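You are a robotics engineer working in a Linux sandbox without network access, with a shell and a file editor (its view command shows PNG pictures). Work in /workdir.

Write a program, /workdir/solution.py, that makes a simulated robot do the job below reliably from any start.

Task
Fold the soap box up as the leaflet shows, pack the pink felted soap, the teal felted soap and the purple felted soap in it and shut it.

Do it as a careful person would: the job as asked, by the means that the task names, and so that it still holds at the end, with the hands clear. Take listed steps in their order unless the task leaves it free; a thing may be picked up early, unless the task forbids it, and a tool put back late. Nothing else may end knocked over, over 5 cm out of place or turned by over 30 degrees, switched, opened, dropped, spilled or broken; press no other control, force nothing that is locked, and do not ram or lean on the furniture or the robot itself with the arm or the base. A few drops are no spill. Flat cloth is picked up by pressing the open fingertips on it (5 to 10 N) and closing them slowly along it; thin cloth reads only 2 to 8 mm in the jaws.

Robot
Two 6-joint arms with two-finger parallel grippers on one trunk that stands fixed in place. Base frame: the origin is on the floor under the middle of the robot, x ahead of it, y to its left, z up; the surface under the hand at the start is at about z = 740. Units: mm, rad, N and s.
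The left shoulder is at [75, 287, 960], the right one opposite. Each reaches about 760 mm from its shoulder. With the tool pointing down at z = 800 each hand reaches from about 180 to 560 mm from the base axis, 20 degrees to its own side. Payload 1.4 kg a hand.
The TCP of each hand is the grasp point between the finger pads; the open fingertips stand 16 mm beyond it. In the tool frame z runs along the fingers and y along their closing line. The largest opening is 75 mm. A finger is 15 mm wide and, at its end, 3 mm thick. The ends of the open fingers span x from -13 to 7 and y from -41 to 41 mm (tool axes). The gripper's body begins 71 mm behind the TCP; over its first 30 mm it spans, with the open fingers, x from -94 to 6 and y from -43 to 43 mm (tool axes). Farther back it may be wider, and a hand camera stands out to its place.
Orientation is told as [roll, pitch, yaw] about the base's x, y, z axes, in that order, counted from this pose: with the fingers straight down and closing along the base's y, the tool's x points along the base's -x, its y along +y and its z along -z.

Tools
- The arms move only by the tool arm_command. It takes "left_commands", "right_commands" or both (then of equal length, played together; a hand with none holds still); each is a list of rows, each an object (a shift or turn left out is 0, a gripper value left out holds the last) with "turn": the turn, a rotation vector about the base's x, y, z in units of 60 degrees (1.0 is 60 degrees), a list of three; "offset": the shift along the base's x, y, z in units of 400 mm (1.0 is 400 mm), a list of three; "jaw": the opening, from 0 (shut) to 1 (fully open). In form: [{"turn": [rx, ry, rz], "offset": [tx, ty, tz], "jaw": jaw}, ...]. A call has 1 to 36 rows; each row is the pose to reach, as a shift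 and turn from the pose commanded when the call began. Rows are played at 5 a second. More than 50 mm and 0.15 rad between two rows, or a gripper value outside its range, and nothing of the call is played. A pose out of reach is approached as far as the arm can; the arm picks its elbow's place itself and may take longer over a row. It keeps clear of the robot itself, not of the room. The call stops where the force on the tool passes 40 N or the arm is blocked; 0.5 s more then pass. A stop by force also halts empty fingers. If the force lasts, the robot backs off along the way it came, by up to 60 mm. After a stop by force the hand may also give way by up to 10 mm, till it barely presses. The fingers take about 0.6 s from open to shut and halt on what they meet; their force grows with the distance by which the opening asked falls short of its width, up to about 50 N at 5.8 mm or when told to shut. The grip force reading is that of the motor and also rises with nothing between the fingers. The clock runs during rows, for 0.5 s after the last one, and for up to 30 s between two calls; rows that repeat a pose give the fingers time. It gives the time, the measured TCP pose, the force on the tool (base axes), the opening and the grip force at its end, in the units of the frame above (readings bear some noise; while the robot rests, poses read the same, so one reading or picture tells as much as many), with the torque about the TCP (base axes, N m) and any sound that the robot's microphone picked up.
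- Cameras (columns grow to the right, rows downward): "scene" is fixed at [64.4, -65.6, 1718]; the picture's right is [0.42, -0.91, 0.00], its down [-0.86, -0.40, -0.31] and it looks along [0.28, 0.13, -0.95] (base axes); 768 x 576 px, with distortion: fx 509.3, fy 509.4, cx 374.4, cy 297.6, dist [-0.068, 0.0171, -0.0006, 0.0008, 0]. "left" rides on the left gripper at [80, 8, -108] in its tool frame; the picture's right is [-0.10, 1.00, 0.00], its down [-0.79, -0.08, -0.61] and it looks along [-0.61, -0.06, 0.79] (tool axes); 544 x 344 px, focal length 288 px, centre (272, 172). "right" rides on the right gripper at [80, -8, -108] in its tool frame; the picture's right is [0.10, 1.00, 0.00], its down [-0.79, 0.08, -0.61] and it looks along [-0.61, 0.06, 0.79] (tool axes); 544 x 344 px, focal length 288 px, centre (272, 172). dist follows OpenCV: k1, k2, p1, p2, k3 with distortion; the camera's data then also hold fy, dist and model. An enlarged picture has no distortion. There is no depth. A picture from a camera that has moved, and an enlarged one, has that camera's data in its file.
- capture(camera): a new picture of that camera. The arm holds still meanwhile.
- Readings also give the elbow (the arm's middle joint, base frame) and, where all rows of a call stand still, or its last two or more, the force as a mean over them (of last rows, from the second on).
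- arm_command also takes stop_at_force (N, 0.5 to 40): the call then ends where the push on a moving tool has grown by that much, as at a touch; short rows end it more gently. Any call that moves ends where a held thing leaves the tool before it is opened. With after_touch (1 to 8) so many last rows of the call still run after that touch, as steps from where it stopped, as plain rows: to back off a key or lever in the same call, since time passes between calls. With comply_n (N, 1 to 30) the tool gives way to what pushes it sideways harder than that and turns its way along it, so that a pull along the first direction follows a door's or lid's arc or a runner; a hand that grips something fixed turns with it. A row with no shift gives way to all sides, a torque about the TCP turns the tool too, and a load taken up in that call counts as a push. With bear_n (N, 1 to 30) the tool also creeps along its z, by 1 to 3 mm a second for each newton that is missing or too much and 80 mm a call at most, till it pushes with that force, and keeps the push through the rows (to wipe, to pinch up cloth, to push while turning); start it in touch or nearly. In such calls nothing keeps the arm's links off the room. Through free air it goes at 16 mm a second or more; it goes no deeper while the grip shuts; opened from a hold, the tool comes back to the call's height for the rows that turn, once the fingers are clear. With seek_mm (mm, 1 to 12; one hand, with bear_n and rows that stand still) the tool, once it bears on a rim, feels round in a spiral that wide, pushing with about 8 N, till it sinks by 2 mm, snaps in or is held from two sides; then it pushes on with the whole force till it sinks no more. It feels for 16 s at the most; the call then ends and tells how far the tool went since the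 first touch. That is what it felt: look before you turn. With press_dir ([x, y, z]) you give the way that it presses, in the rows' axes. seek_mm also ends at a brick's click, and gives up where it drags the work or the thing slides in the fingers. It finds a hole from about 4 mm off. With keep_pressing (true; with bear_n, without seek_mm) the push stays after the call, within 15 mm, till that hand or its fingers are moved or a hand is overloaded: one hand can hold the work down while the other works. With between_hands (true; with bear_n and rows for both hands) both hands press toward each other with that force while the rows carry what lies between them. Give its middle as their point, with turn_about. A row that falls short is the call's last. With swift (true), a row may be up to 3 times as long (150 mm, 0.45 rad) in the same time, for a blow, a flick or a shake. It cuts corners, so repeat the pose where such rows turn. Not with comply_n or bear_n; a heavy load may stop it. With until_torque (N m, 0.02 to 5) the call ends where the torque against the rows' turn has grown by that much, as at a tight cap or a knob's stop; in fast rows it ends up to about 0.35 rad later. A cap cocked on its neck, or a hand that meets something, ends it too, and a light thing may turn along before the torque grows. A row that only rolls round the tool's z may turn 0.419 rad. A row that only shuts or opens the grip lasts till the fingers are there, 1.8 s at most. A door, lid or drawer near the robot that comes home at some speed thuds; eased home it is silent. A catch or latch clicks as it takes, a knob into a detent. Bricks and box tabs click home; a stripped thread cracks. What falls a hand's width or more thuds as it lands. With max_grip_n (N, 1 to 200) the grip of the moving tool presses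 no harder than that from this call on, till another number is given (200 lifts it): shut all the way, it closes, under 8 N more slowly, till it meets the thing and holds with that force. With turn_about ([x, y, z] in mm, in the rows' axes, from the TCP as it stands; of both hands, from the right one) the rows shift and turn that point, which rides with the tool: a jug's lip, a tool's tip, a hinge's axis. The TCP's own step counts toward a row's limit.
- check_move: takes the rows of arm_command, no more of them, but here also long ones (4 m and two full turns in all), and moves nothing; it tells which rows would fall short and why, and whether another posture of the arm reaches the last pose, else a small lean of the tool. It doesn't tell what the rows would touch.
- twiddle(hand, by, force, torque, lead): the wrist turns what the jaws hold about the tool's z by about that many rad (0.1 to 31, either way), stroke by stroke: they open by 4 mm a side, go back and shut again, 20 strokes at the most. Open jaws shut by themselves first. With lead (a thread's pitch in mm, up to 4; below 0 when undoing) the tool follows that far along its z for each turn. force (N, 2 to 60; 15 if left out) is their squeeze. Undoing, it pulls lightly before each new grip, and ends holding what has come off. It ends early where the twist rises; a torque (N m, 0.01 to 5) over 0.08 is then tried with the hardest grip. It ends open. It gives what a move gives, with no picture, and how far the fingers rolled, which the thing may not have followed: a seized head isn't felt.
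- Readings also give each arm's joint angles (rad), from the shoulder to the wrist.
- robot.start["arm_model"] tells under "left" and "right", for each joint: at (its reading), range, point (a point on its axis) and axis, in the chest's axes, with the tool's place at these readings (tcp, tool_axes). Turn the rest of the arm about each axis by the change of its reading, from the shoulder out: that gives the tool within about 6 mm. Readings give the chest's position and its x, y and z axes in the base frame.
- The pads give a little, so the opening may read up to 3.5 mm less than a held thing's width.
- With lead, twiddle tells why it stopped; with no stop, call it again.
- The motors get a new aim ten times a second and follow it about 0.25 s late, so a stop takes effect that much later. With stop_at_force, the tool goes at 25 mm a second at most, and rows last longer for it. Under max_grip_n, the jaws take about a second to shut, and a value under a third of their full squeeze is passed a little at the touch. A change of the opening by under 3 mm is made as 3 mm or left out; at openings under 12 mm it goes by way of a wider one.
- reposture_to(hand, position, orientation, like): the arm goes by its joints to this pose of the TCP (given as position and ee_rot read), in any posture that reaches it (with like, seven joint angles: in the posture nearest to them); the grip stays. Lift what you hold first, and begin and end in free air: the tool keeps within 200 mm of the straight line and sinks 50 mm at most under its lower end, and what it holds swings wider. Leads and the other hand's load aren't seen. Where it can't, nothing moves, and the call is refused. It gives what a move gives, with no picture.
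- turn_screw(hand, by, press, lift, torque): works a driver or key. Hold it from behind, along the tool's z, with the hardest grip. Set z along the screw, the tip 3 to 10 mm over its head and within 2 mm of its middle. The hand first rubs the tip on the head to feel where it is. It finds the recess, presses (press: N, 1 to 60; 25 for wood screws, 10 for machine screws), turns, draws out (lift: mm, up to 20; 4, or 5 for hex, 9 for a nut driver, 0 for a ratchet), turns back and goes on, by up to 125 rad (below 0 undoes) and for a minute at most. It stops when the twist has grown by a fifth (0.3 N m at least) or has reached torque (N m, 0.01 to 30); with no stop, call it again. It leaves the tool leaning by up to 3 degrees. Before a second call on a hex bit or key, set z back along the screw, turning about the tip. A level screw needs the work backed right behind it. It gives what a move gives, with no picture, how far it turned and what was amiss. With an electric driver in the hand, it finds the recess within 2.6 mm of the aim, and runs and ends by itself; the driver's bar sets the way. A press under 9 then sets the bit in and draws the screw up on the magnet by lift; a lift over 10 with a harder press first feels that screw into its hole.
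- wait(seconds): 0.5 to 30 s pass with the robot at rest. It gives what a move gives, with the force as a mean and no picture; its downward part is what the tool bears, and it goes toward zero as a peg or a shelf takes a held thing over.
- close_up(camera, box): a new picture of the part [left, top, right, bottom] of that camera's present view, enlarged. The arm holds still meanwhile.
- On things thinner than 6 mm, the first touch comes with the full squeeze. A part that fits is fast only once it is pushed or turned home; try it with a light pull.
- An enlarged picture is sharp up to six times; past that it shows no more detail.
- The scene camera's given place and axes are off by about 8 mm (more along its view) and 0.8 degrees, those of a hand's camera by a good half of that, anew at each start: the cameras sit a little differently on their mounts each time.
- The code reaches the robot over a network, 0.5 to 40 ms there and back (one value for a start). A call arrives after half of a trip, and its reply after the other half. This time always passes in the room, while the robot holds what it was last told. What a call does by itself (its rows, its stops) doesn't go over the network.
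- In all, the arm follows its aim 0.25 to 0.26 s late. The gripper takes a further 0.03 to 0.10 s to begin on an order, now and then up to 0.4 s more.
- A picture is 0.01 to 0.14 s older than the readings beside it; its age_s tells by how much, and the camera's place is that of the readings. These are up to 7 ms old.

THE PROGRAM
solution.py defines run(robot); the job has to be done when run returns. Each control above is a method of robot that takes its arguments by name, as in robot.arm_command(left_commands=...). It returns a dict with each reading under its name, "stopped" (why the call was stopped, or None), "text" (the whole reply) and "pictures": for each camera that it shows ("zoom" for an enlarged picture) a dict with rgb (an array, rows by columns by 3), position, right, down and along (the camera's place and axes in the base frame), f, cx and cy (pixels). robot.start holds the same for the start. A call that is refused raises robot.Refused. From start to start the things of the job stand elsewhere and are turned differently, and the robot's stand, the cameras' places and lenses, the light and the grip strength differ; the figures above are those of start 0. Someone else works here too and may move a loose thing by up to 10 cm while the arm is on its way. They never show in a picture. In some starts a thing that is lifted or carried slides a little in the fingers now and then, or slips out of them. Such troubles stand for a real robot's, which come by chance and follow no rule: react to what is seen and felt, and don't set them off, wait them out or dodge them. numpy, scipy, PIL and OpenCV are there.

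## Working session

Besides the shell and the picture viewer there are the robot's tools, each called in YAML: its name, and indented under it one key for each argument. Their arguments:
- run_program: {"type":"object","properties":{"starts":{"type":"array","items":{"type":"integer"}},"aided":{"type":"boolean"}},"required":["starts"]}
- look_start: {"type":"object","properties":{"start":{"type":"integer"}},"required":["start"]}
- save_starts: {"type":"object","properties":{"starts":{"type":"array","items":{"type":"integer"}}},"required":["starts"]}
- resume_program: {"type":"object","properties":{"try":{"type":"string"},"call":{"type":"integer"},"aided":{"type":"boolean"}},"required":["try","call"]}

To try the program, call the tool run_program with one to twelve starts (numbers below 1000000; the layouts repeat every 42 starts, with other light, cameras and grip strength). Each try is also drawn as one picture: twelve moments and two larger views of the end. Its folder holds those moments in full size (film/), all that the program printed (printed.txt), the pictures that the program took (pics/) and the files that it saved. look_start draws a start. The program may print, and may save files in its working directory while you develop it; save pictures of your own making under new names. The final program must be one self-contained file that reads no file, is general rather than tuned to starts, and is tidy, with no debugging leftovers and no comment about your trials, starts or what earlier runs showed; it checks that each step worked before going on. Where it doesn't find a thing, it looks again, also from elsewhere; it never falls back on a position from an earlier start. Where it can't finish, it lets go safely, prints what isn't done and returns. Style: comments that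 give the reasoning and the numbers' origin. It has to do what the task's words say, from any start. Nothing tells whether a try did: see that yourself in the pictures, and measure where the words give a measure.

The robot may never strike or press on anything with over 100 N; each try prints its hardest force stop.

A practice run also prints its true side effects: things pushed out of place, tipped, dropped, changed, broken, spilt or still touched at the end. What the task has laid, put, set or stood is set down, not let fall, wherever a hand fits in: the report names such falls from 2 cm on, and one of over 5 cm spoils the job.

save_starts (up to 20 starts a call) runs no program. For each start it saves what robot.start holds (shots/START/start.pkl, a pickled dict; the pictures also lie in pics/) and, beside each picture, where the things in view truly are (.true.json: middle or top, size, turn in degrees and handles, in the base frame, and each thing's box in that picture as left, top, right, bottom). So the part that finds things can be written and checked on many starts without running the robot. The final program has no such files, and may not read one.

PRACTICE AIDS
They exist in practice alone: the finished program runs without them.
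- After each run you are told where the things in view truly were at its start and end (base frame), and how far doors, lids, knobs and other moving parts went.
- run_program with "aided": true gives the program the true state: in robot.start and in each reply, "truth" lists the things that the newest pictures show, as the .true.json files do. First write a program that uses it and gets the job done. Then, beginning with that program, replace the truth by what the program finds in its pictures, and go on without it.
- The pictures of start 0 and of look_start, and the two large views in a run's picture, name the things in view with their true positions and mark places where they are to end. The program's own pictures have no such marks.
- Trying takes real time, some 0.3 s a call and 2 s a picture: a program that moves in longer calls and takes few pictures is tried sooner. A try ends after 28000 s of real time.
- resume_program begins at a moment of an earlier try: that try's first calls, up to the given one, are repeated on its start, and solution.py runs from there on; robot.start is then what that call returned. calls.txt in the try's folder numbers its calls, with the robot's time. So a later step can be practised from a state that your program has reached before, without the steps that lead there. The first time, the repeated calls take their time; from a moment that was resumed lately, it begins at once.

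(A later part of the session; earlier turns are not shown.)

```bash
cd /workdir; cat src/f_fold.py
```

```text
# ---------------------------------------------------------------- what all steps share

def hover(rig, hand, pose):
    """Brings one hand over its work and the other out of sight, and looks; not again if it has just done so."""
    goal = rig.goal[hand]
    if rig.fresh != hand or np.linalg.norm(goal.x - pose.x) > 25 or np.linalg.norm(rotvec(goal.R @ pose.R.T)) > 0.2:
        rig.park(OTHER[hand])
        rig.travel(hand, pose, jaw=75)
        rig.observe(hand)
        rig.fresh = hand


def draw_out(rig, hand, opening=None, back=30, up=25):
    """Opens the fingers, takes the load off the arm and draws them out."""
    rig.holding.pop(hand, None)
    if opening is not None:
        rig.grip(hand, opening)
    here = rig.pose(hand)
    ends = [here.withdrawn(back, up), here.withdrawn(back + up), here.withdrawn(0, back + up), here.withdrawn(back / 2, up / 2)]
    rig.move(hand, here, max(ends, key=lambda end: min(joint_room(end.joints(hand)), 0)), speed=15)


def hold_down(rig, hand, way, press=18):
    """The blank weighs less than its creases push with: the other hand has to keep it on the table."""
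    box = rig.box
    rig.travel(hand, way.pose(box, up=50), jaw=0)
    rig.move(hand, way.pose(box, up=8))
    rig.settle(hand)
    rig.move(hand, way.pose(box), way.pose(box, 4), way.pose(box, press), speed=5)
    rig.holding[hand] = rig.goal[hand]


def pinch(rig, hand):
    """Shuts the fingers on the card, which then reads 2 mm thick."""
    if not 0.8 < rig.grip(hand, 0, rows=5) < 8:
        raise Mishap("the fingers have missed the card")


def between(low, high):
    return np.arange(low, high + 1, 3.0)


# ---------------------------------------------------------------- making room

def overhang(box, edge):
    """How far the base or the lid comes nearer than 15 mm to the bench's edge; fingers press there."""
    return edge + 15 - box.world([(-HALF, -HALF, 0), (-HALF, HALF, 0), (-82, 240, 0), (0, 297, 0)])[:, 0].min()


def part_way(a, b, f):
    return Box(a.xy + (b.xy - a.xy) * f, a.yaw + (b.yaw - a.yaw) * f, a.angles)


def grab(hinge, box, up=0):
    """The fingers are astride a standing side wall, their tips at half its height."""
    return hinge.tip(box, (0, 25 + up), 0, 0, 0)


def drag(rig, target, side):
    """Pinches a side wall and draws the box along by it, 3 mm lifted."""
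    def poses(hinge):
        return [grab(hinge, box, up) for box in (rig.box, target) for up in (0, 80)]

    obstacles = np.vstack([rig.fixtures, card_spheres(rig.box, side), card_spheres(target, side)])
    _, hand, hinge, _ = feasible(choose(hinges(side, HANDS, (0, -30, 30)), poses, obstacles, 44), "moving the box")
    hover(rig, hand, grab(hinge, rig.box, 90))
    box = rig.box
    rig.move(hand, grab(hinge, box, 35), jaw=44)
    rig.move(hand, grab(hinge, box))
    rig.settle(hand, 1.5)
    pinch(rig, hand)
    rig.move(hand, *(grab(hinge, part_way(box, target, f), 3) for f in np.linspace(0, 1, 5)), speed=8, rate=2)
    rig.settle(hand, 1.5)
    rig.move(hand, grab(hinge, target))
    rig.belief.put(target)
    rig.unsure[side,] = between(box.angles[side] - 6, 93)
    draw_out(rig, hand, 44, 0, 80)


def slide(rig, target):
    """Presses on the flat blank and slides it: that takes 0.37 of the press, and fingers hold on it up to 0.5."""
    def poses(way):
        pull = 3.7 * unit([*(target.xy - rig.box.xy), 0])
        return [way.pose(rig.box, up=110), way.pose(rig.box, 10, 0, pull), way.pose(target, 10, 0, pull)]

    options = [(way.tilt / 4, hand, way) for hand in HANDS
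               for way in presses([(0, 0, 1.5), (-45, 0, 1.5), (0, 215, 1.5)], (0, 14, 28), range(90, 271, 45))]
    _, hand, way, _ = feasible(choose(options, poses, np.vstack([rig.fixtures, card_spheres(rig.box)]), 0), "moving the blank")
    hover(rig, hand, poses(way)[0])
    hold_down(rig, hand, way, 10)
    rig.move(hand, *poses(way)[1:], way.pose(target, 10), speed=6)
    moved = rig.pose(hand, rig.goal[hand].at).x - way.pose(rig.box).x
    rig.belief.put(Box(rig.box.xy + moved[:2], rig.box.yaw, rig.box.angles))
    draw_out(rig, hand, back=40)


def make_room(rig, margin):
    """Moves the box to a free place where the arms have room for a step, if it is not at such a place."""
    for _ in range(2):
        box, home = rig.box, rig.home
        sides = [side for side in ("near", "far") if box.angles[side] > 60]
        best, top = None, min(margin(box, rig.fixtures), 6 - overhang(box, rig.edge))
        # Once there is a wall to take it by, the box is kept near the best place that has been found.
        strayed = sides and (home is None or np.linalg.norm(box.xy - home.xy) > 30 or abs(box.yaw - home.yaw) > 8)
        if top > 0 and not strayed:
            return
        rig.park()
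        rig.observe()
        box, room, top = rig.box, free_bench(rig.look("scene"), rig.box)[1], min(top, 0)
        least, tried = min(room(card_points(box)).min() - 4, 22), 0
        # Both arms work best on a box that lies square, a little to the left.
        places = sorted(itertools.product(range(340, 530, 15), range(20, 290, 15), range(-24, 25, 4) if sides else [box.yaw]),
                        key=lambda p: np.linalg.norm((vec(*p) - [385, 125, -4]) / [1, 2, 0.3]))
        for place in (Box(p[:2], p[2], box.angles) for p in places):
            if overhang(place, rig.edge) > 0 or room(card_points(place)).min() < 22:
                continue
            if min(room(card_points(part_way(box, place, f))).min() for f in (0.25, 0.5, 0.75)) >= least:
                tried += 1
                if (found := margin(place, rig.fixtures)) > top + 3:
                    best, top = place, found
                if top > 6 or tried > 40:
                    break
        log('room', tried, top, least, best and (best.xy, best.yaw))  #D
        if sides:
            rig.home = best or box
        if best is None or (np.linalg.norm(best.xy - box.xy) < 8 and abs(best.yaw - box.yaw) < 2):
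            return
        drag(rig, best, sides[0]) if sides else slide(rig, best)
        rig.park()
        rig.observe(mm=25)


# ---------------------------------------------------------------- folding a panel up from the table

ALONGS = (dict.fromkeys(("near", "far"), (0, -30, 30, -60, 60)) | dict.fromkeys(("near wing", "far wing"), (215, 200, 235))
          | dict.fromkeys(("top", "flap"), (0, -15, 15)))


def prise(rig, hand, hinge):
    """One fingertip presses beside the crease; the other grips the free edge, and the hand rolls it up.

    Only friction lifts the edge. That takes a grip of 11 N, which the inner tip holds under a press of 22 N.
    The edge may slip off, so the crease is given time to set on the way: the next stroke reaches deeper.
    """
    box = rig.box
    reach = hinge.edge(box)[0]
    wide, near = reach + 22, reach + 14
    rig.move(hand, hinge.pose(box, 15, 9, -3, wide), speed=10, jaw=wide)
    rig.settle(hand)
    rig.move(hand, *(hinge.pose(box, 15, 2.5, -3, wide, press, 0.3) for press in (0, 4)), speed=4)
    rig.grip(hand, near, rows=2)
    rig.move(hand, hinge.pose(box, 11, 2.5, -3, near, 4, 0.3), hinge.pose(box, 11, 2.5, -3, near, 22, 0.2, 3), speed=5)
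    opening = rig.grip(hand, 0, 11, 5)
    out = ['%.0f' % (opening - reach)]  #D
    for roll in (8, 14, 22, hinge.roll):
        if rig.opening(hand) < reach - 10:
            break
        rig.move(hand, hinge.pose(box, max(opening - reach - 1, 3), 2.5 + roll / 25, roll, opening, 22, 0, 3), rate=1.5, speed=8)
        rig.wait(3)
        rig.robot.capture(camera=hand)  #D
        out.append('%.0f,%.0fN,%.0f,%.0f' % (true_angles(rig).get(hinge.name, -9), rig.reading[hand + "_gripper_force"], hinge.felt(rig, hand)[0], rig.opening(hand) - reach))  #D
    log('R', hinge.name, hand[0], hinge.flip, hinge.lean, *out)  #D
    rig.move(hand, rig.pose(hand, rig.goal[hand].at), speed=20, rate=10)
    rig.grip(hand, reach + 14)
    rig.move(hand, hinge.pose(box, 6, 8, 14, reach + 14), rate=5)
    draw_out(rig, hand)


def stand_up(rig, hand, hinge):
    """Closes on a prised panel close to its crease, which stands it up; returns how high the tips then are."""
    box = rig.box
    opening = hinge.edge(box)[0] + 18
    rig.move(hand, hinge.pose(box, 10, 9, -5, opening), speed=10, jaw=opening)
    rig.settle(hand)
    rig.move(hand, hinge.pose(box, 9, 4, -5, opening, 2), speed=4)
    jaws = np.linspace(opening, 12, 8)[1:]
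    rig.follow(hand, [hinge.pose(box, 3 + 6 * w / opening, 4 + 6 * (1 - w / opening), -5, w, 2) for w in jaws], jaws)
    pinch(rig, hand)
    return float(np.clip(hinge.felt(rig, hand)[1], 4, 40))


def bend(rig, hand, hinge, height, roll):
    """Rolls a pinched panel over its crease, holds it there and brings it back upright."""
    def at(angle, press=2.5):
        return hinge.pose(rig.box, height * sin(angle) + 1.4 * cos(angle), height * cos(angle), angle, 2.5, press)

    rig.move(hand, *map(at, np.linspace(0, roll, 4)), speed=8)
    rig.wait(4)
    rig.move(hand, at(roll / 2, 2), at(0, 1), rate=6)


def overbend(rig, hand, hinge):
    bend(rig, hand, hinge, stand_up(rig, hand, hinge), 38)
    draw_out(rig, hand, 56)


def flatten(rig, hand, hinge, goal):
    """One fingertip stands well inside the crease; the other, rolled up above it, draws the panel in and down.

    The inner tip slips by some millimetres, so the panel gets 5 to 10 degrees less far than `goal`.
    """
    box, roll, press = rig.box, 32, 24
    inward = min(hinge.end[1] + 8, 65 - hinge.edge(box)[0])
    face = heading(goal - 90)
    narrow = (1.5 - face @ [inward, 2.65]) / (face @ heading(roll))

    def at(opening, share=1):
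        return hinge.pose(box, inward, 4, roll, opening, press * share, 0, np.interp(opening, [40, 75], [4, 1]) * share)

    rig.move(hand, hinge.pose(box, inward, hinge.end[1] + 15, 4, 75), hinge.pose(box, inward, 9, 4, 75), speed=10)
    rig.settle(hand)
    rig.move(hand, *(hinge.pose(box, inward, 2.5, 4, 75, f) for f in (0, 4, press)), speed=4)
    rig.move(hand, at(75), rate=3)
    # The jaws take steps of 3 mm and are a row ahead of the arm.
    jaws = np.r_[np.linspace(75, narrow, int((75 - narrow) / 3.05) + 1), [narrow] * 3]
    rig.follow(hand, [at(w) for w in jaws[1:]], jaws[:-1])
    rig.wait(10)
    truth(rig, f'flat {hinge.felt(rig, hand)} {hinge.felt(rig, hand, 1)}', hand)  #D
    jaws = np.linspace(narrow, 75, 10)
    rig.follow(hand, [at(w, 0.6) for w in jaws[1:]], jaws[:-1])
    rig.move(hand, hinge.pose(box, inward, 5, 15, 75), jaw=75)
    draw_out(rig, hand)


def plan_stroke(box, fixtures, name, stroke):
    def poses(hinge):
        ends = {prise: [(10, 2, -3, 64, 22, 0.2, 3), (8, 4, hinge.roll, 56, 22, 0, 3)],
                overbend: [(10, 4, -5, 64, 3), (8, 8, 38, 0, 2.5)],
                flatten: [(50, 2, 4, 75, 24), (55, 4, 32, 75, 24, 0, 1), (55, 4, 32, 24, 24, 0, 4)]}
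        return [hinge.pose(box, *end) for end in ends[stroke]] + [hinge.above(box)]

    # A leaning fingertip meets the flat card's edge with its corner and rides over it.
    ways = ((0, 7, -7), (35, 27, 20)) if stroke is prise else ()
    return choose(hinges(name, HANDS, ALONGS[name], *ways), poses, np.vstack([fixtures, card_spheres(box, name)]))


def work_panel(rig, name, stroke, *arguments):
    """Looks, makes one stroke and looks at what it has done."""
    make_room(rig, lambda box, fixtures: plan_stroke(box, fixtures, name, stroke).margin)
    _, hand, hinge, _ = feasible(plan_stroke(rig.box, rig.fixtures, name, stroke), "the " + name)
    hover(rig, hand, hinge.above(rig.box))
    angle = rig.box.angles[name]
    rig.unsure[name,] = between(angle - 3, angle + 33 if stroke is prise else 105)
    for ear in (name + " front ear", name + " back ear"):
        # The ears of a flattened wall meet the card below and are bent outward.
        if ear in PANELS and stroke is flatten:
            rig.unsure[ear,] = between(-45, 9)
    stroke(rig, hand, hinge, *arguments)
    hover(rig, hand, hinge.above(rig.box))


def prise_up(rig, name, angle):
    """Prises until the panel's edge stands high enough for a finger to get under it."""
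    misses = 0
    while (before := rig.box.angles[name]) < angle - misses:
        if misses == 4:
            raise Mishap("the " + name + " panel does not come off the table")
        work_panel(rig, name, prise)
        misses += rig.box.angles[name] < before + 3


def fold_upright(rig, name):
    """Makes a side wall or a wing stay at a right angle."""
    prise_up(rig, name, 25)
    if rig.box.angles[name] < 55:
        work_panel(rig, name, overbend)
    for goal in (160, 165, 170):
        if 45 < rig.box.angles[name] < 86:
            work_panel(rig, name, flatten, goal)
    if rig.box.angles[name] < 83:
        raise Mishap("the " + name + " panel does not stay up")


def fold_sides(rig):
    """The side wall that the arms can reach where the blank lies comes first; it is then the handle to move it by."""
    def rank(side):
        return rig.box.angles[side] < 8, -min(plan_stroke(rig.box, rig.fixtures, side, prise).margin, 3)

    for side in sorted(("near", "far"), key=rank):
        fold_upright(rig, side)


# ---------------------------------------------------------------- the ears

class Sweep(Press):
    """Shut fingertips, 28 mm above the table, push an ear round at 40 mm from its crease."""

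    def __init__(self, name, tilt, away, spin):
        self.far, self.back = 1 if "far" in name else -1, 1 if "back" in name else -1
        super().__init__(vec(HALF * self.far, 83.2 * self.back, 28), tilt, away, spin)

    def way(self, angle):
        return vec(-self.far * sin(angle), self.back * cos(angle), 0)

    def at(self, box, offset, force=np.zeros(3)):
        return Pose(box.world(self.spot + offset), self.axes(box), force=box.R @ force)

    def behind(self, box, angle, force=0, clear=0):
        """A hand that leans over the ear meets its upper edge, 19 mm above the tips."""
        normal = self.way(angle + 90)
        clear += 7 + max(level(self.away) @ normal, 0) * 19 * np.tan(np.radians(self.tilt))
        return self.at(box, self.way(angle) * 40 - normal * clear, normal * force)

    def above(self, box, angle):
        return self.behind(box, angle, clear=14).shifted(EZ * 85)

    def beside_wall(self, box, along, outside):
        return self.at(box, self.way(180) * along + self.way(-90) * outside)


def plan_ear(box, fixtures, name):
    hand, start = "right" if "front" in name else "left", box.angles[name]

    def poses(sweep):
        return [sweep.above(box, min(start, 0)), sweep.behind(box, start, clear=14), sweep.behind(box, 80, 1),
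                sweep.behind(box, 160, 2), sweep.beside_wall(box, 25, 30)]

    sweeps = [Sweep(name, *way) for way in itertools.product((10, 22, 34, 44), range(0, 360, 45), range(0, 360, 30))]
    # At the end the hand should lean away from the ear, and the fingers' straight edge should face it.
    options = [(s.tilt / 10 + max(level(s.away) @ s.way(240), 0) * s.tilt / 5 + 2 - 2 * s.axes(Box((0, 0), 0))[:, 0] @ s.way(240),
                hand, s) for s in sweeps if level(s.away)[1] * SIDE[hand] < 0.1]
    return choose(options, poses, fixtures, 0, [base_holder(OTHER[hand], box, fixtures)], 50)


def fold_ear(rig, name):
    """Pushes an ear round, which opens its side wall by some degrees, and then pushes that wall back up."""
    # The front wall pushes its ears the last degrees; the back wall would jam on them.
    goal, enough = (152, 76) if "front" in name else (160, 84)
    for extra in (0, 8, 16):
        if rig.box.angles[name] > enough:
            return
        make_room(rig, lambda box, fixtures: plan_ear(box, fixtures, name).margin)
        _, hand, sweep, (holder,) = feasible(plan_ear(rig.box, rig.fixtures, name), "the " + name)
        hover(rig, hand, sweep.above(rig.box, min(rig.box.angles[name], 0)))
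        box, side = rig.box, PANELS[name][0]
        start = box.angles[name]
        hold_down(rig, OTHER[hand], holder)
        rig.unsure = {(side,): between(72, 93), (name,): between(start - 3, 108)}
        rig.move(hand, sweep.above(box, start), jaw=0)
        rig.move(hand, sweep.behind(box, start, clear=14), speed=15)
        rig.move(hand, *(sweep.behind(box, a, max(a, 0) / 130) for a in np.linspace(start, goal + extra, 14)), speed=8)
        rig.wait(6)
        truth(rig, f'swept {box.local(rig.pose(hand).x) - box.local(rig.goal[hand].x)}', hand)  #D
        rig.move(hand, *(sweep.behind(box, a) for a in (140, 110, 80, 50)), sweep.beside_wall(box, -25, 30),
                 sweep.beside_wall(box, 25, 30))
        truth(rig, 'back', hand)  #D
        # The ear's lower edge meets the base at 91 degrees and stops the wall there.
        rig.move(hand, sweep.beside_wall(box, 25, -6), sweep.beside_wall(box, 25, -6), sweep.beside_wall(box, 25, 25), speed=6)
        draw_out(rig, OTHER[hand], back=40)
        hover(rig, hand, sweep.above(rig.box, 0))
    if rig.box.angles[name] < enough - 6:
        raise Mishap("the " + name + " does not stay in")


# ---------------------------------------------------------------- the front wall

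FRONT = ("front", "top", "inner")
# How the three creases may stand: prised, pinched or carried, sprung back from the slots, or locked.
FRONT_STATES = ([(0, top, 0) for top in between(0, 45)] + [(front, 25, 16) for front in between(0, 72)]
                + [(front, *end) for front in between(39, 75) for end in ((32, 75), (55, 55))] + [(90, 90, 90)])
# The outer fingertip's height on the wall, the hand's roll outward and the opening, as the inner
# finger takes the inner wall over the top and down.
ROLL = [(30, 45, 45), (30, 30, 42), (30, 15, 39), (29, 5, 35), (25, 0, 28), (21, 0, 20), (20, 0, 13), (20, 0, 10)]


def carry_front(hinge, box, depth, count=20):
    """The pinched inner wall stays upright while it draws the front wall up."""
    return [hinge.tip(box, vec(0, CARD / 2 + depth) + WALL * heading(a) + 7 * heading(a / 2 + 45), 0, 0, 0,
                      heading(a + 90) * min(a / 10, 3)) for a in np.linspace(0, 85, count)]


def on_front(hinge, box, height, roll, opening, force=(0, 0), outside=1.4):
    """The outer fingertip is on the standing front wall, or that far outside it."""
    return hinge.tip(box, (-outside, height), -roll, opening, 1, force)


def plan_front(box, fixtures):
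    def poses(hinge):
        return ([hinge.above(box), *carry_front(hinge, box, 25, 3), on_front(hinge, box, 30, 55, 46, outside=88)]
                + [on_front(hinge, box, *stage, (5, -8)) for stage in ((32, 55, 46), ROLL[2], (8, 0, 10))])

    ridge = Partner("left", box.changed(dict.fromkeys(FRONT, 90)), fixtures, [(66, -82, 53), (-66, -82, 53)],
                    (33, 42, 22), (60, 90, 120, 30, 150), 28, slice(-1, None))
    return choose(hinges("front", ["right"], leans=(24, -24, 32, -32, 15, -15)), poses, fixtures, 50,
                  [base_holder("left", box, fixtures), ridge], 22)


def raise_front(rig, hinge):
    poses = carry_front(hinge, rig.box, max(stand_up(rig, "right", Hinge("top", 0, hinge.flip, hinge.lean)) - 8, 0))
    rig.move("right", *poses)
    rig.wait(5)
    truth(rig, 'carried', 'right')  #D
    rig.move("right", *poses[:10:-1], poses[11].pushing())
    draw_out(rig, "right", 30, 60, 0)


def roll_front(rig, hinge):
    """The outer finger pushes the wall up against the ears; the inner one comes over and closes on it."""
    box, down = rig.box, 3
    start = on_front(hinge, box, 30, 55, 46, outside=88)
    rig.travel("right", start.withdrawn(15, 15), jaw=46)
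    rig.move("right", start, on_front(hinge, box, 31, 55, 46, outside=25), on_front(hinge, box, 32, 55, 46, (5, -3)), speed=8)
    for height, roll, opening in ROLL:
        for _ in range(3):
            pose = on_front(hinge, box, height, roll, opening, (6 if opening > 15 else 3, -down))
            rig.move("right", pose, jaw=opening, rate=3, speed=6)
            # The card lifts the hand; what it lifts it with is pushed back in the next move.
            enough = down == 19 or hinge.felt(rig, "right", 1)[1] < height + 7
            down = np.clip(-rig.push("right", pose.at)[2], 3, 19)
            if enough:
                break
        truth(rig, f'roll {roll} {opening} {hinge.felt(rig, "right", 1)} {down:.0f}', 'right')  #D
    # Without the holder, a level push would slide the box away.
    here = rig.pose("right", pose.at)
    rig.move("right", here.pushing(-EZ * 5))


def lock_front(rig, ridge):
    """A press on the wall's top sets the tabs on their slots; they go in as the jaws ease."""
    draw_out(rig, "left", back=40)
    box, rig.heard = rig.box, ""
    rig.travel("left", ridge.pose(box, up=45))
    rig.move("left", ridge.pose(box, up=10))
    rig.settle("left")
    for press in (20, 28, 34):
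        rig.move("left", ridge.pose(box, 2), ridge.pose(box, press), speed=4)
        truth(rig, f'ridge {press} {box.local(rig.pose("left").x)}', 'right')  #D
        for opening in (7, 12):
            rig.grip("right", opening)
            truth(rig, f'jaws {opening}', 'right')  #D
        if "click" in rig.heard:
            break
    draw_out(rig, "left", back=40)
    draw_out(rig, "right", 30, 60, 0)


def fold_front(rig):
    for _ in range(3):
        if rig.box.angles["front"] < 15:
            prise_up(rig, "top", 23)
        make_room(rig, lambda box, fixtures: plan_front(box, fixtures).margin)
        _, hand, hinge, (holder, ridge) = feasible(plan_front(rig.box, rig.fixtures), "the front wall")
        hover(rig, hand, hinge.above(rig.box))
        if rig.box.angles["front"] > 82:
            return
        hold_down(rig, "left", holder)
        rig.unsure[FRONT] = FRONT_STATES
        if rig.box.angles["front"] < 25:
            raise_front(rig, hinge)
            rig.belief.angles |= dict(zip(FRONT, (40, 25, 16)))
        roll_front(rig, hinge)
        keep(rig, 'rolled')  #D
        rig.belief.angles |= dict.fromkeys(FRONT + ("near front ear", "far front ear", "near", "far"), 90)
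        lock_front(rig, ridge)
        hover(rig, hand, hinge.above(rig.box))
        if rig.box.angles["front"] > 82:
            rig.belief.angles |= dict.fromkeys(FRONT, 90)
            return
    raise Mishap("the tabs do not stay in their slots")


# ---------------------------------------------------------------- the back wall and the lid

LID = 163.5
BACK = ("back", "lid")


def by_flap(hinge, box, depth, back, lid, roll, force=0):
    """The fingers pinch the flap `depth` mm from its crease, with the back wall and the lid at these angles."""
    place = vec(WALL + LID, CARD / 2) + WALL * heading(back) + LID * heading(back + lid) + depth * heading(90 + roll)
    return hinge.tip(box, place, roll, 0, 0, heading(back + lid + 90) * force)


def lid_arc(hinge, box, depth, end, force, count):
    """From the table to `end`: the back wall's angle, the lid's and the hand's roll."""
    return [by_flap(hinge, box, depth, *angles, force * min(angles[0] / 20, 1))
            for angles in np.linspace((0, 0, 0), end, count)]


def plan_lift(box, fixtures, ends, bent, floor=1.5):
    """The left hand lifts the lid to the first of the `ends` that it can; the right one holds the box."""
    def poses(site):
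        hinge, end = site
        return [hinge.above(box), by_flap(hinge, box, 10, 0, 0, bent), *lid_arc(hinge, box, 10, end, 1.2, 5)]

    options = [(cost + 3 * k, hand, (hinge, end)) for cost, hand, hinge in hinges("flap", ["left"])
               for k, end in enumerate(ends)]
    return choose(options, poses, fixtures, 30, [base_holder("right", box, fixtures, floor)])


def plan_back(box, fixtures):
    return plan_lift(box, fixtures, [(90, 22, 15), (88, 10, 10), (80, 10, 10)], 0)


def fold_back(rig):
    """Carries the back wall up by the lid's flap, to crease it, and lays the lid down again for its wings."""
    prise_up(rig, "flap", 22)
    make_room(rig, lambda box, fixtures: plan_back(box, fixtures).margin)
    _, hand, (hinge, end), (holder,) = feasible(plan_back(rig.box, rig.fixtures), "the back wall")
    hover(rig, hand, hinge.above(rig.box))
    hold_down(rig, "right", holder)
    rig.unsure = {BACK: [(a, a / 2) for a in between(0, 24)], ("flap",): between(9, 84)}
    poses = lid_arc(hinge, rig.box, stand_up(rig, hand, hinge) - 1, end, 1.2, 30)
    rig.move(hand, *poses, speed=20)
    rig.wait(3)
    truth(rig, 'back up', 'scene')  #D
    if rig.opening(hand) < 0.8:
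        raise Mishap("the flap has slipped from the fingers")
    rig.move(hand, *(pose.pushing(-0.3 * pose.force) for pose in poses[::-1]), speed=20)
    draw_out(rig, hand, 56)
    draw_out(rig, "right", back=40)
    hover(rig, hand, hinge.above(rig.box))


def plan_flap(box, fixtures, floor=1.5):
    # The hand rolls with the lid, so that the flap keeps its 72 degrees.
    return plan_lift(box, fixtures, [(back, back / 8, back * 9 / 8 - 18) for back in (75, 65, 55)], 40, floor)


def lid_height(box):
    return box.point("lid", 0, 297)[2]


def fold_flap(rig, floor=1.5):
    """Bends the flap in and lifts the lid by it, so that it stays high enough for a finger to get under it.

    The flap is left at about 74 degrees: its spring against the front wall is what keeps the lid shut.
    """
    for _ in range(3):
        if lid_height(rig.box) > 28 and rig.box.angles["flap"] > 55:
            return
        prise_up(rig, "flap", 22)
        if not rig.seated:
            make_room(rig, room_to_finish)
        _, hand, (hinge, end), (holder,) = feasible(plan_flap(rig.box, rig.fixtures, floor), "the lid")
        hover(rig, hand, hinge.above(rig.box))
        hold_down(rig, "right", holder, 18 if floor < 5 else 10)
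        rig.unsure = {BACK: [(a, lid) for a in between(0, 60) for lid in (a / 8, a / 2)], ("flap",): between(30, 90)}
        height = stand_up(rig, hand, hinge)
        bend(rig, hand, hinge, height, 40)
        poses = lid_arc(hinge, rig.box, height - 1, end, 0.8, 16)
        rig.move(hand, *poses, speed=20)
        rig.wait(6)
        truth(rig, 'lid up', 'scene')  #D
        rig.move(hand, *poses[:6:-1], poses[6].pushing(), speed=20)
        draw_out(rig, hand, 40, 50, 0)
        draw_out(rig, "right", back=40)
        rig.park()
        rig.observe()
    if lid_height(rig.box) < 18:
        raise Mishap("the lid does not stay off the table")
```

```bash
cd /workdir; cat src/g_pack.py src/h_run.py
```

```text
# ---------------------------------------------------------------- packing

# Places (u, v, yaw) that leave room for the fingers between the soaps, and for wings and flap round them.
SEATS = [(35, -26, 90), (-35, -26, 90), (0, 49, 0)]
# A soap's middle when it lies on the tray or in the box.
SOAP_Z = TABLE + 15


class Grasp:
    """Poses across a soap's short side. The hand leans along the soap; the fingers may roll a little across it."""

    def __init__(self, flip, lean, rolls, turned):
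        self.flip, self.lean, self.rolls, self.turned = flip, lean, rolls, turned

    def pose(self, xy, yaw, roll, up):
        R = turn(EZ, yaw) @ turn(EX, roll) @ turn(EY, self.lean) @ aim(-EZ, EY * self.flip)
        return Pose([*xy, SOAP_Z + up], R, (0, 0, 10))

    def take(self, spot, up=0):
        return self.pose(spot.xy, spot.yaw, self.rolls[0], up)

    def put(self, box, seat, up=0):
        return self.pose(box.world([*seat[:2], 0])[:2], box.yaw + seat[2] + self.turned, self.rolls[1], up)


def plan_grasp(box, fixtures, spot, seat):
    def poses(grasp):
        return [grasp.put(box, seat), grasp.put(box, seat, 80)] + ([grasp.take(spot), grasp.take(spot, 80)] if spot else [])

    options = [(abs(lean) / 6 + (abs(a) + abs(b)) / 3 + 4 * (hand == "left"), hand, Grasp(flip, lean, (a, b), turned))
               for hand, flip, lean, a, b, turned in itertools.product(
                   HANDS, (1, -1), (0, 12, -12, 24, -24, 34, -34), (0, 8, -8), (0, 8, -8), (0, 180))]
    # The baskets on the bench are 50 mm high.
    return choose(options, poses, np.vstack([fixtures, card_spheres(box)]), 62, floor=48)


def locate_soap(rig, colour):
    """Looks for a soap with the scene camera, then with the hands' cameras over the bench."""
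    rig.park()
    spot = find_soap(rig.look("scene"), colour, SOAP_Z)
    places = [(x, y) for y in (-200, -380, 0, 250) for x in (330, 560)]
    while spot.quality < 0.42 and places:
        x, y = places.pop(0)
        hand = HANDS[y <= 0]
        poses = viewpoints(rig, hand, vec(x, y, TABLE))
        if poses:
            rig.travel(hand, poses[len(poses) // 2])
            spot = find_soap(rig.look(hand), colour, SOAP_Z)
    if spot.quality < 0.42:
        raise Mishap("the " + colour + " soap is not to be seen")
    return spot


def look_at_soap(rig, hand, colour, spot, z=SOAP_Z):
    """The soap as the hand's camera has it, with the yaw that is nearest to the expected one."""
    found = find_soap(rig.look(hand), colour, z, spot.xy)
    found = found._replace(yaw=spot.yaw + (found.yaw - spot.yaw + 90) % 180 - 90)
    log('  soap', colour, found.quality * 100, found.xy, found.yaw, 'expected', spot.xy, spot.yaw, [(t['centre'], t['yaw']) for n, t in rig.robot.new.items() if colour in n])  #D
    return found


def draw_nearer(rig, colour, spot):
    """A soap beyond the reach of a grasp is slid along the tray by two fingertips on its top."""
    way = turn(EZ, spot.yaw) @ EY
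    way *= np.sign(way[:2] @ (spot.xy - shoulder("right")[:2]))

    def poses(site, at=spot):
        R = aim(way * sin(site[0]) - EZ * cos(site[0]), np.cross(EZ, way) * site[1])
        top = Pose([*at.xy, SOAP_Z + 13], R, (lowest_corner(R), 0, TIP))
        # Felt slides on wood at 0.4 of the press.
        return [top.shifted(EZ * 50), top.shifted(EZ * 6), top, top.pushing(-EZ * 6),
                *(top.shifted(-way * mm, -EZ * 6 - way * 2.4) for mm in (10, 75))]

    options = [(tilt / 10, "right", (tilt, flip)) for tilt in (20, 30, 40, 50, 58) for flip in (1, -1)]
    site = feasible(choose(options, poses, rig.fixtures, 30), "the " + colour + " soap").site
    rig.travel("right", poses(site)[0], jaw=75)
    found = look_at_soap(rig, "right", colour, spot)
    if found.quality < 0.35 or np.linalg.norm(found.xy - spot.xy) > 30:
        return
    _, near, *steps = poses(site, found)
    rig.move("right", near, jaw=30)
    rig.settle("right", 1.5)
    rig.move("right", *steps, speed=6)
    draw_out(rig, "right", back=0, up=45)


def set_down(rig, hand, pose):
    rig.move(hand, pose.shifted(EZ * 10))
    rig.settle(hand, 1.5)
    rig.move(hand, pose.shifted(-EZ), speed=6)
    rig.grip(hand, 57)
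    rig.move(hand, pose.shifted(EZ * 80), speed=15)


def move_soap(rig, colour, spot, seat):
    """Takes a soap to its seat; returns whether it is seen to lie there."""
    plan = plan_grasp(rig.box, rig.fixtures, spot, seat)
    if plan.margin < 0 and spot.xy[0] > 500:
        return draw_nearer(rig, colour, spot)
    _, hand, grasp, _ = feasible(plan, "the " + colour + " soap")
    rig.park(OTHER[hand])
    rig.travel(hand, grasp.take(spot, 80), jaw=66)
    found = look_at_soap(rig, hand, colour, spot)
    if found.quality < 0.35 or np.linalg.norm(found.xy - spot.xy) > 35 or abs(found.yaw - spot.yaw) > 25:
        return False
    rig.move(hand, grasp.take(found, 30))
    rig.settle(hand, 1.5)
    rig.move(hand, grasp.take(found), speed=8)
    # Felt gives: at 20 N the soap reads 47 to 48 mm.
    if rig.pose(hand, (0, 0, 10)).x[2] > SOAP_Z + 7 or not 40 < rig.grip(hand, 0, 20, rows=6) < 56:
        draw_out(rig, hand, 66, 0, 70)
        return False
    try:
        rig.move(hand, grasp.take(found, 80))
        rig.travel(hand, grasp.put(rig.box, seat, 80), carrying=True)
        if rig.opening(hand) < 35:
            raise Mishap("the " + colour + " soap has slipped")
        rig.observe(hand)
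        # The soap may have slid along the fingers.
        pose, here = grasp.put(rig.box, seat), rig.pose(hand, (0, 0, 10)).x
        held = look_at_soap(rig, hand, colour, Spot(0, here[:2], rig.box.yaw + seat[2]), here[2])
        length = turn(EZ, rig.box.yaw + seat[2]) @ EX
        slid = np.clip((held.xy - here[:2]) @ length[:2], -25, 25) * (held.quality > 0.3)
        set_down(rig, hand, pose.shifted(-length * slid))
    except Mishap:
        if 35 < rig.opening(hand) and rig.jaw[hand] == 0:
            rig.travel(hand, grasp.take(found, 80), carrying=True)
            set_down(rig, hand, grasp.take(found))
        raise
    placed = look_at_soap(rig, hand, colour, Spot(0, pose.x[:2], rig.box.yaw + seat[2]))
    return placed.quality > 0.35 and np.linalg.norm(placed.xy - pose.x[:2]) < 13


def pack(rig):
    """Nearest first, which clears the tray for sliding the farther ones; one that lies askew in the box before all."""
    for _ in range(9):
        spots = {colour: locate_soap(rig, colour) for colour in SOAPS}
        in_box = {colour: abs(rig.box.local([*spot.xy, 0])[:2]).max() < 70 for colour, spot in spots.items()}
        rig.seated = {colour: seat for colour, seat in rig.seated.items() if in_box[colour]}
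        loose = [colour for colour in SOAPS if colour not in rig.seated]
        if not loose:
            return
        colour = min(loose, key=lambda c: np.linalg.norm(spots[c].xy - shoulder("right")[:2]) - 1000 * in_box[c])
        seat = next(seat for seat in SEATS if seat not in rig.seated.values())
        if move_soap(rig, colour, spots[colour], seat):
            rig.seated[colour] = seat
    raise Mishap("the soaps will not go in")


# ---------------------------------------------------------------- shutting

LID_STATES = ([(back, lid) for back in between(0, 90) for lid in (back / 8, back / 2, back)]
              + [(90, lid) for lid in between(12, 90)])


def lever(hinge, box, angle, force=0):
    """The shut fingers are behind the lid, which has swung by this angle; first the back wall turns, then the lid."""
    reach = np.interp(angle, [125, 160], [140, 65])
    place = vec(0, CARD / 2) + WALL * heading(min(angle, 90)) + reach * heading(angle) + 2.5 * heading(angle - 90)
    roll, lean = (np.interp(angle, [30, 90, 160], keys) for keys in ([-58, -40, -45], [-42, -28, -15]))
    return hinge.tip(box, place, roll, 0, 0, heading(angle + 90) * force * 140 / reach, lean + hinge.lean)


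def behind(hinge, box, outside, up, press=0):
    """The shut fingers stand on the table this far behind the back wall, as a stop for the box."""
    return hinge.tip(box, (-outside, up), -18, 0, 0, (0, -press), hinge.lean - 10)


def on_lid(hinge, box, rise, back, roll, opening, force=(0, 0)):
    """One fingertip is on the lid, `back` mm behind the flap; the lid rises to the front by this angle."""
    place = vec(2 * HALF, WALL + CARD / 2) + (LID - back) * heading(rise) + CARD / 2 * heading(rise + 90)
    return hinge.tip(box, place, roll, opening, -1, force)


def tucking(hinge, box, rise, force=3):
    """The other finger lies flat on the flap and holds it at 110 degrees, so that its edge clears the front wall."""
    return on_lid(hinge, box, rise, 52, rise - 20, 50, -force * heading(rise))


def plan_lever(box, fixtures):
    def poses(hinge):
        return ([lever(hinge, box, 8).withdrawn(30), *(lever(hinge, box, a, 1.2) for a in (8, 30, 60, 90, 125, 160)),
                 behind(hinge, box, 6, 1.5, 12)])

    return choose(hinges("back", ["left"], leans=(0, 10, -10, 20, -20, 32)), poses, fixtures, 0)


def plan_tuck(box, fixtures, back):
    def poses(hinge):
        return [on_lid(hinge, box, 20, 36, 0, 75).shifted(EZ * 50), tucking(hinge, box, 19), tucking(hinge, box, 9),
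                on_lid(hinge, box, 0, 48, -1, 75, (0, -6))]

    other = [arm_spheres("left", pose.joints("left"), 0) for pose in (lever(back, box, 160), behind(back, box, 6, 1.5))]
    return choose(hinges("front", ["right"]), poses, np.vstack([fixtures, *other]), 70)


def room_to_finish(box, fixtures):
    """Once the lid is raised, the box is not slid again: its place has to suit all the remaining steps."""
    margin, _, back, _ = plan_lever(box, fixtures)
    if margin < -20:
        return margin
    return min(margin, plan_tuck(box, fixtures, back).margin, plan_flap(box, fixtures).margin,
               *(plan_grasp(box, fixtures, None, seat).margin for seat in SEATS))


def swing_lid(rig, hinge):
    """Pushes the lid over until it is 20 degrees short of shut; the wings go inside the walls on the way."""
    box = rig.box
    start = max(box.angles["back"] + box.angles["lid"] - 8, 1)
    first = lever(hinge, box, start)
    rig.travel("left", first.withdrawn(30), jaw=0)
    rig.unsure = {BACK: LID_STATES}
    rig.move("left", first)
    rig.move("left", *(lever(hinge, box, a, 1.2) for a in np.linspace(start, 160, int((160 - start) / 5) + 2)[1:]), speed=15)
    rig.belief.angles |= {"back": 90, "lid": 70}


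def tuck_flap(rig, hinge, back):
    """The right hand takes the lid over and leads the flap in; the left one keeps the box from sliding."""
    box = rig.box
    rig.move("right", on_lid(hinge, box, 19, 36, 0, 75))
    rig.settle("right", 1.5)
    here = rig.pose("left")
    rig.move("left", here, here.shifted(box.R @ [0, 10, 20]), behind(back, box, 20, 75), behind(back, box, 14, 10), speed=15)
    rig.settle("left")
    rig.move("left", *(behind(back, box, 6, 1.5, press) for press in (0, 4, 12)), speed=4)
    truth(rig, f'stop {hinge.felt(rig, "right")} {hinge.felt(rig, "right", 1)}', 'right')  #D
    keep(rig, 'stop')  #D
    rig.move("right", tucking(hinge, box, 19), jaw=50, speed=4)
    truth(rig, f'in {hinge.felt(rig, "right")} {hinge.felt(rig, "right", 1)}', 'right')  #D
    rig.move("right", *(tucking(hinge, box, rise) for rise in (16, 13, 10, 8)), speed=4)
    truth(rig, f'down {hinge.felt(rig, "right")} {hinge.felt(rig, "right", 1)}', 'right')  #D
    rig.move("right", tucking(hinge, box, 8, 0), speed=6)
    rig.move("right", on_lid(hinge, box, 7, 48, -2, 75), jaw=75, speed=3)
    rig.move("right", *(on_lid(hinge, box, 0, 48, -1, 75, (0, -press)) for press in (2, 6)), speed=4)
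    truth(rig, f'home {hinge.felt(rig, "right")} {hinge.felt(rig, "right", 1)}', 'right')  #D
    rig.wait(3)
    rest = on_lid(hinge, box, 0, 48, -1, 75)
    rig.move("right", rest, rest.shifted(EZ * 35), speed=2)
    draw_out(rig, "left", back=40)


def is_shut(box):
    return box.angles["back"] > 84 and box.angles["back"] + box.angles["lid"] > 176


def shut(rig):
    for _ in range(4):
        if is_shut(rig.box):
            return
        if lid_height(rig.box) < 18:
            fold_flap(rig, SOAP_SIZE[2] + 2)
        back = feasible(plan_lever(rig.box, rig.fixtures), "the lid").site
        hinge = feasible(plan_tuck(rig.box, rig.fixtures, back), "the flap").site
        rig.park("right")
        swing_lid(rig, back)
        rig.travel("right", on_lid(hinge, rig.box, 20, 36, 0, 75).shifted(EZ * 50), jaw=75)
        rig.unsure = {("lid",): between(30, 80)}
        rig.observe("right")
        rig.unsure = {BACK: LID_STATES}
        if rig.box.angles["lid"] < 58:
            raise Mishap("the wings have caught on the walls")
        tuck_flap(rig, hinge, back)
        rig.belief.angles["flap"] = 85
        hover(rig, "right", on_lid(hinge, rig.box, 20, 0, 0, 75).shifted(EZ * 50))
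    if not is_shut(rig.box):
        raise Mishap("the lid does not stay shut")


# ---------------------------------------------------------------- the job

ATTEMPTS = 5


def locate_box(rig):
    """Searches all the bench for the box, with the arms out of the way."""
    rig.park()
    try:
        return rig.observe(mm=25)
    except Mishap:
        spot = find_box(rig.look("scene"), rig.box)
    log('find_box', *spot)  #D
    if spot.quality < 0.5:
        raise Mishap("the box is not to be seen")
    rig.belief.put(Box(spot.xy, spot.yaw, rig.box.angles))
    rig.observe(mm=30, deg=6)


def calibrate(rig, hand):
    """Three looks at the blank, each with another roll of the wrist, tell the errors of an arm and its camera."""
    poses, views = viewpoints(rig, hand, rig.box.world([0, 0, 0])), []
    for share in (0.03, 0.5, 0.97):
        rig.travel(hand, poses[int(share * len(poses))], jaw=75)
        views.append(rig.look(hand))
    rig.gains[hand], tips = white_balance(views), finger_tips(views)
    if tips is not None:
        rig.belief.learn_mount(views[0], tips)
    for view in views:
        view.balance(rig.gains[hand])
        view.correct(rig.belief.state)
        view.cover(view.arms)
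    for view in views:
        belief, match = rig.belief.calibrated(view)
        rig.believe(belief)
        log(' calibrate', hand, match * 100, np.degrees(rig.belief.arm_errors(hand)[:6]), rig.belief.arm_errors(hand)[6:9], rig.box.xy, tips is None)  #D
        if match < 0.65:
            raise Mishap("the blank is not where it was")
    rig.park(hand)


def find_fixtures(rig, view, margin=0):
    leaflet, rig.edge = find_leaflet(view), free_bench(view, rig.box)[0]
    log(' edge', rig.edge, *leaflet)  #D
    if leaflet.quality > 0.6:
        rig.fixtures = leaflet_spheres(leaflet) + [0, 0, 0, margin]


def survey(rig):
    """Finds the blank and the leaflet, and calibrates the arms."""
    rig.believe(Belief())
    rig.park()
    view = rig.look("scene")
    rig.gains["scene"] = white_balance([view])
    view.balance(rig.gains["scene"])
    blank = find_box(view, rig.box)
    if blank.quality < 0.5:
        raise Mishap("the blank is not to be seen")
    rig.belief.put(Box(blank.xy, blank.yaw))
    # An arm that is not yet calibrated may be 25 mm off.
    find_fixtures(rig, view, 15)
    rig.observe(mm=30, deg=6)
    for hand in HANDS:
        calibrate(rig, hand)
    found, total = agreement(rig.box, [rig.overview()])
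    if found < 0.55 * total:
        raise Mishap("the blank has been moved")
    find_fixtures(rig, rig.look("scene"))


def back_off(rig):
    """Lets go of the card and takes both hands out of the way, as far as that can be done."""
    rig.holding.clear()
    for hand in HANDS:
        if rig.pose(hand).x[2] < TABLE + 230:
            with contextlib.suppress(Mishap, rig.robot.Refused):
                rig.move(hand, rig.pose(hand))
                draw_out(rig, hand, min(rig.opening(hand) + 16, 75), 45, 20)
    for hand in HANDS * 2:
        with contextlib.suppress(Mishap, rig.robot.Refused):
            rig.park(hand)


def persist(rig, step, *arguments):
    """Does a step; after a mishap it backs off, finds the box again and goes on from what it sees."""
    for attempt in range(ATTEMPTS):
        try:
            if attempt and step is not survey:
                locate_box(rig)
            return step(rig, *arguments)
        except (Mishap, rig.robot.Refused) as mishap:
            reason = mishap
            log('MISHAP', rig.robot.n, str(mishap)[:200])  #D
            back_off(rig)
    raise GiveUp(reason)


STEPS = [("finding the blank", survey),
         ("the side walls", fold_sides),
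         *((f"the {side} {end} ear", fold_ear, f"{side} {end} ear") for end in ("front", "back") for side in ("far", "near")),
         ("the front wall", fold_front),
         ("the back wall", fold_back),
         *((f"the {side} wing", fold_upright, side + " wing") for side in ("near", "far")),
         ("the flap", fold_flap),
         ("packing the soaps", pack),
         ("shutting the lid", shut)]


def run(robot):
    return dev_run(robot, globals())  #D
    rig = Rig(robot)
    for done, (_, *step) in enumerate(STEPS):
        try:
            persist(rig, *step)
        except GiveUp as reason:
            print(f"Stopped because {reason}. Not done: {', '.join(name for name, *_ in STEPS[done:])}.")
            return
    back_off(rig)
    print("The box is folded, packed and shut.")
```

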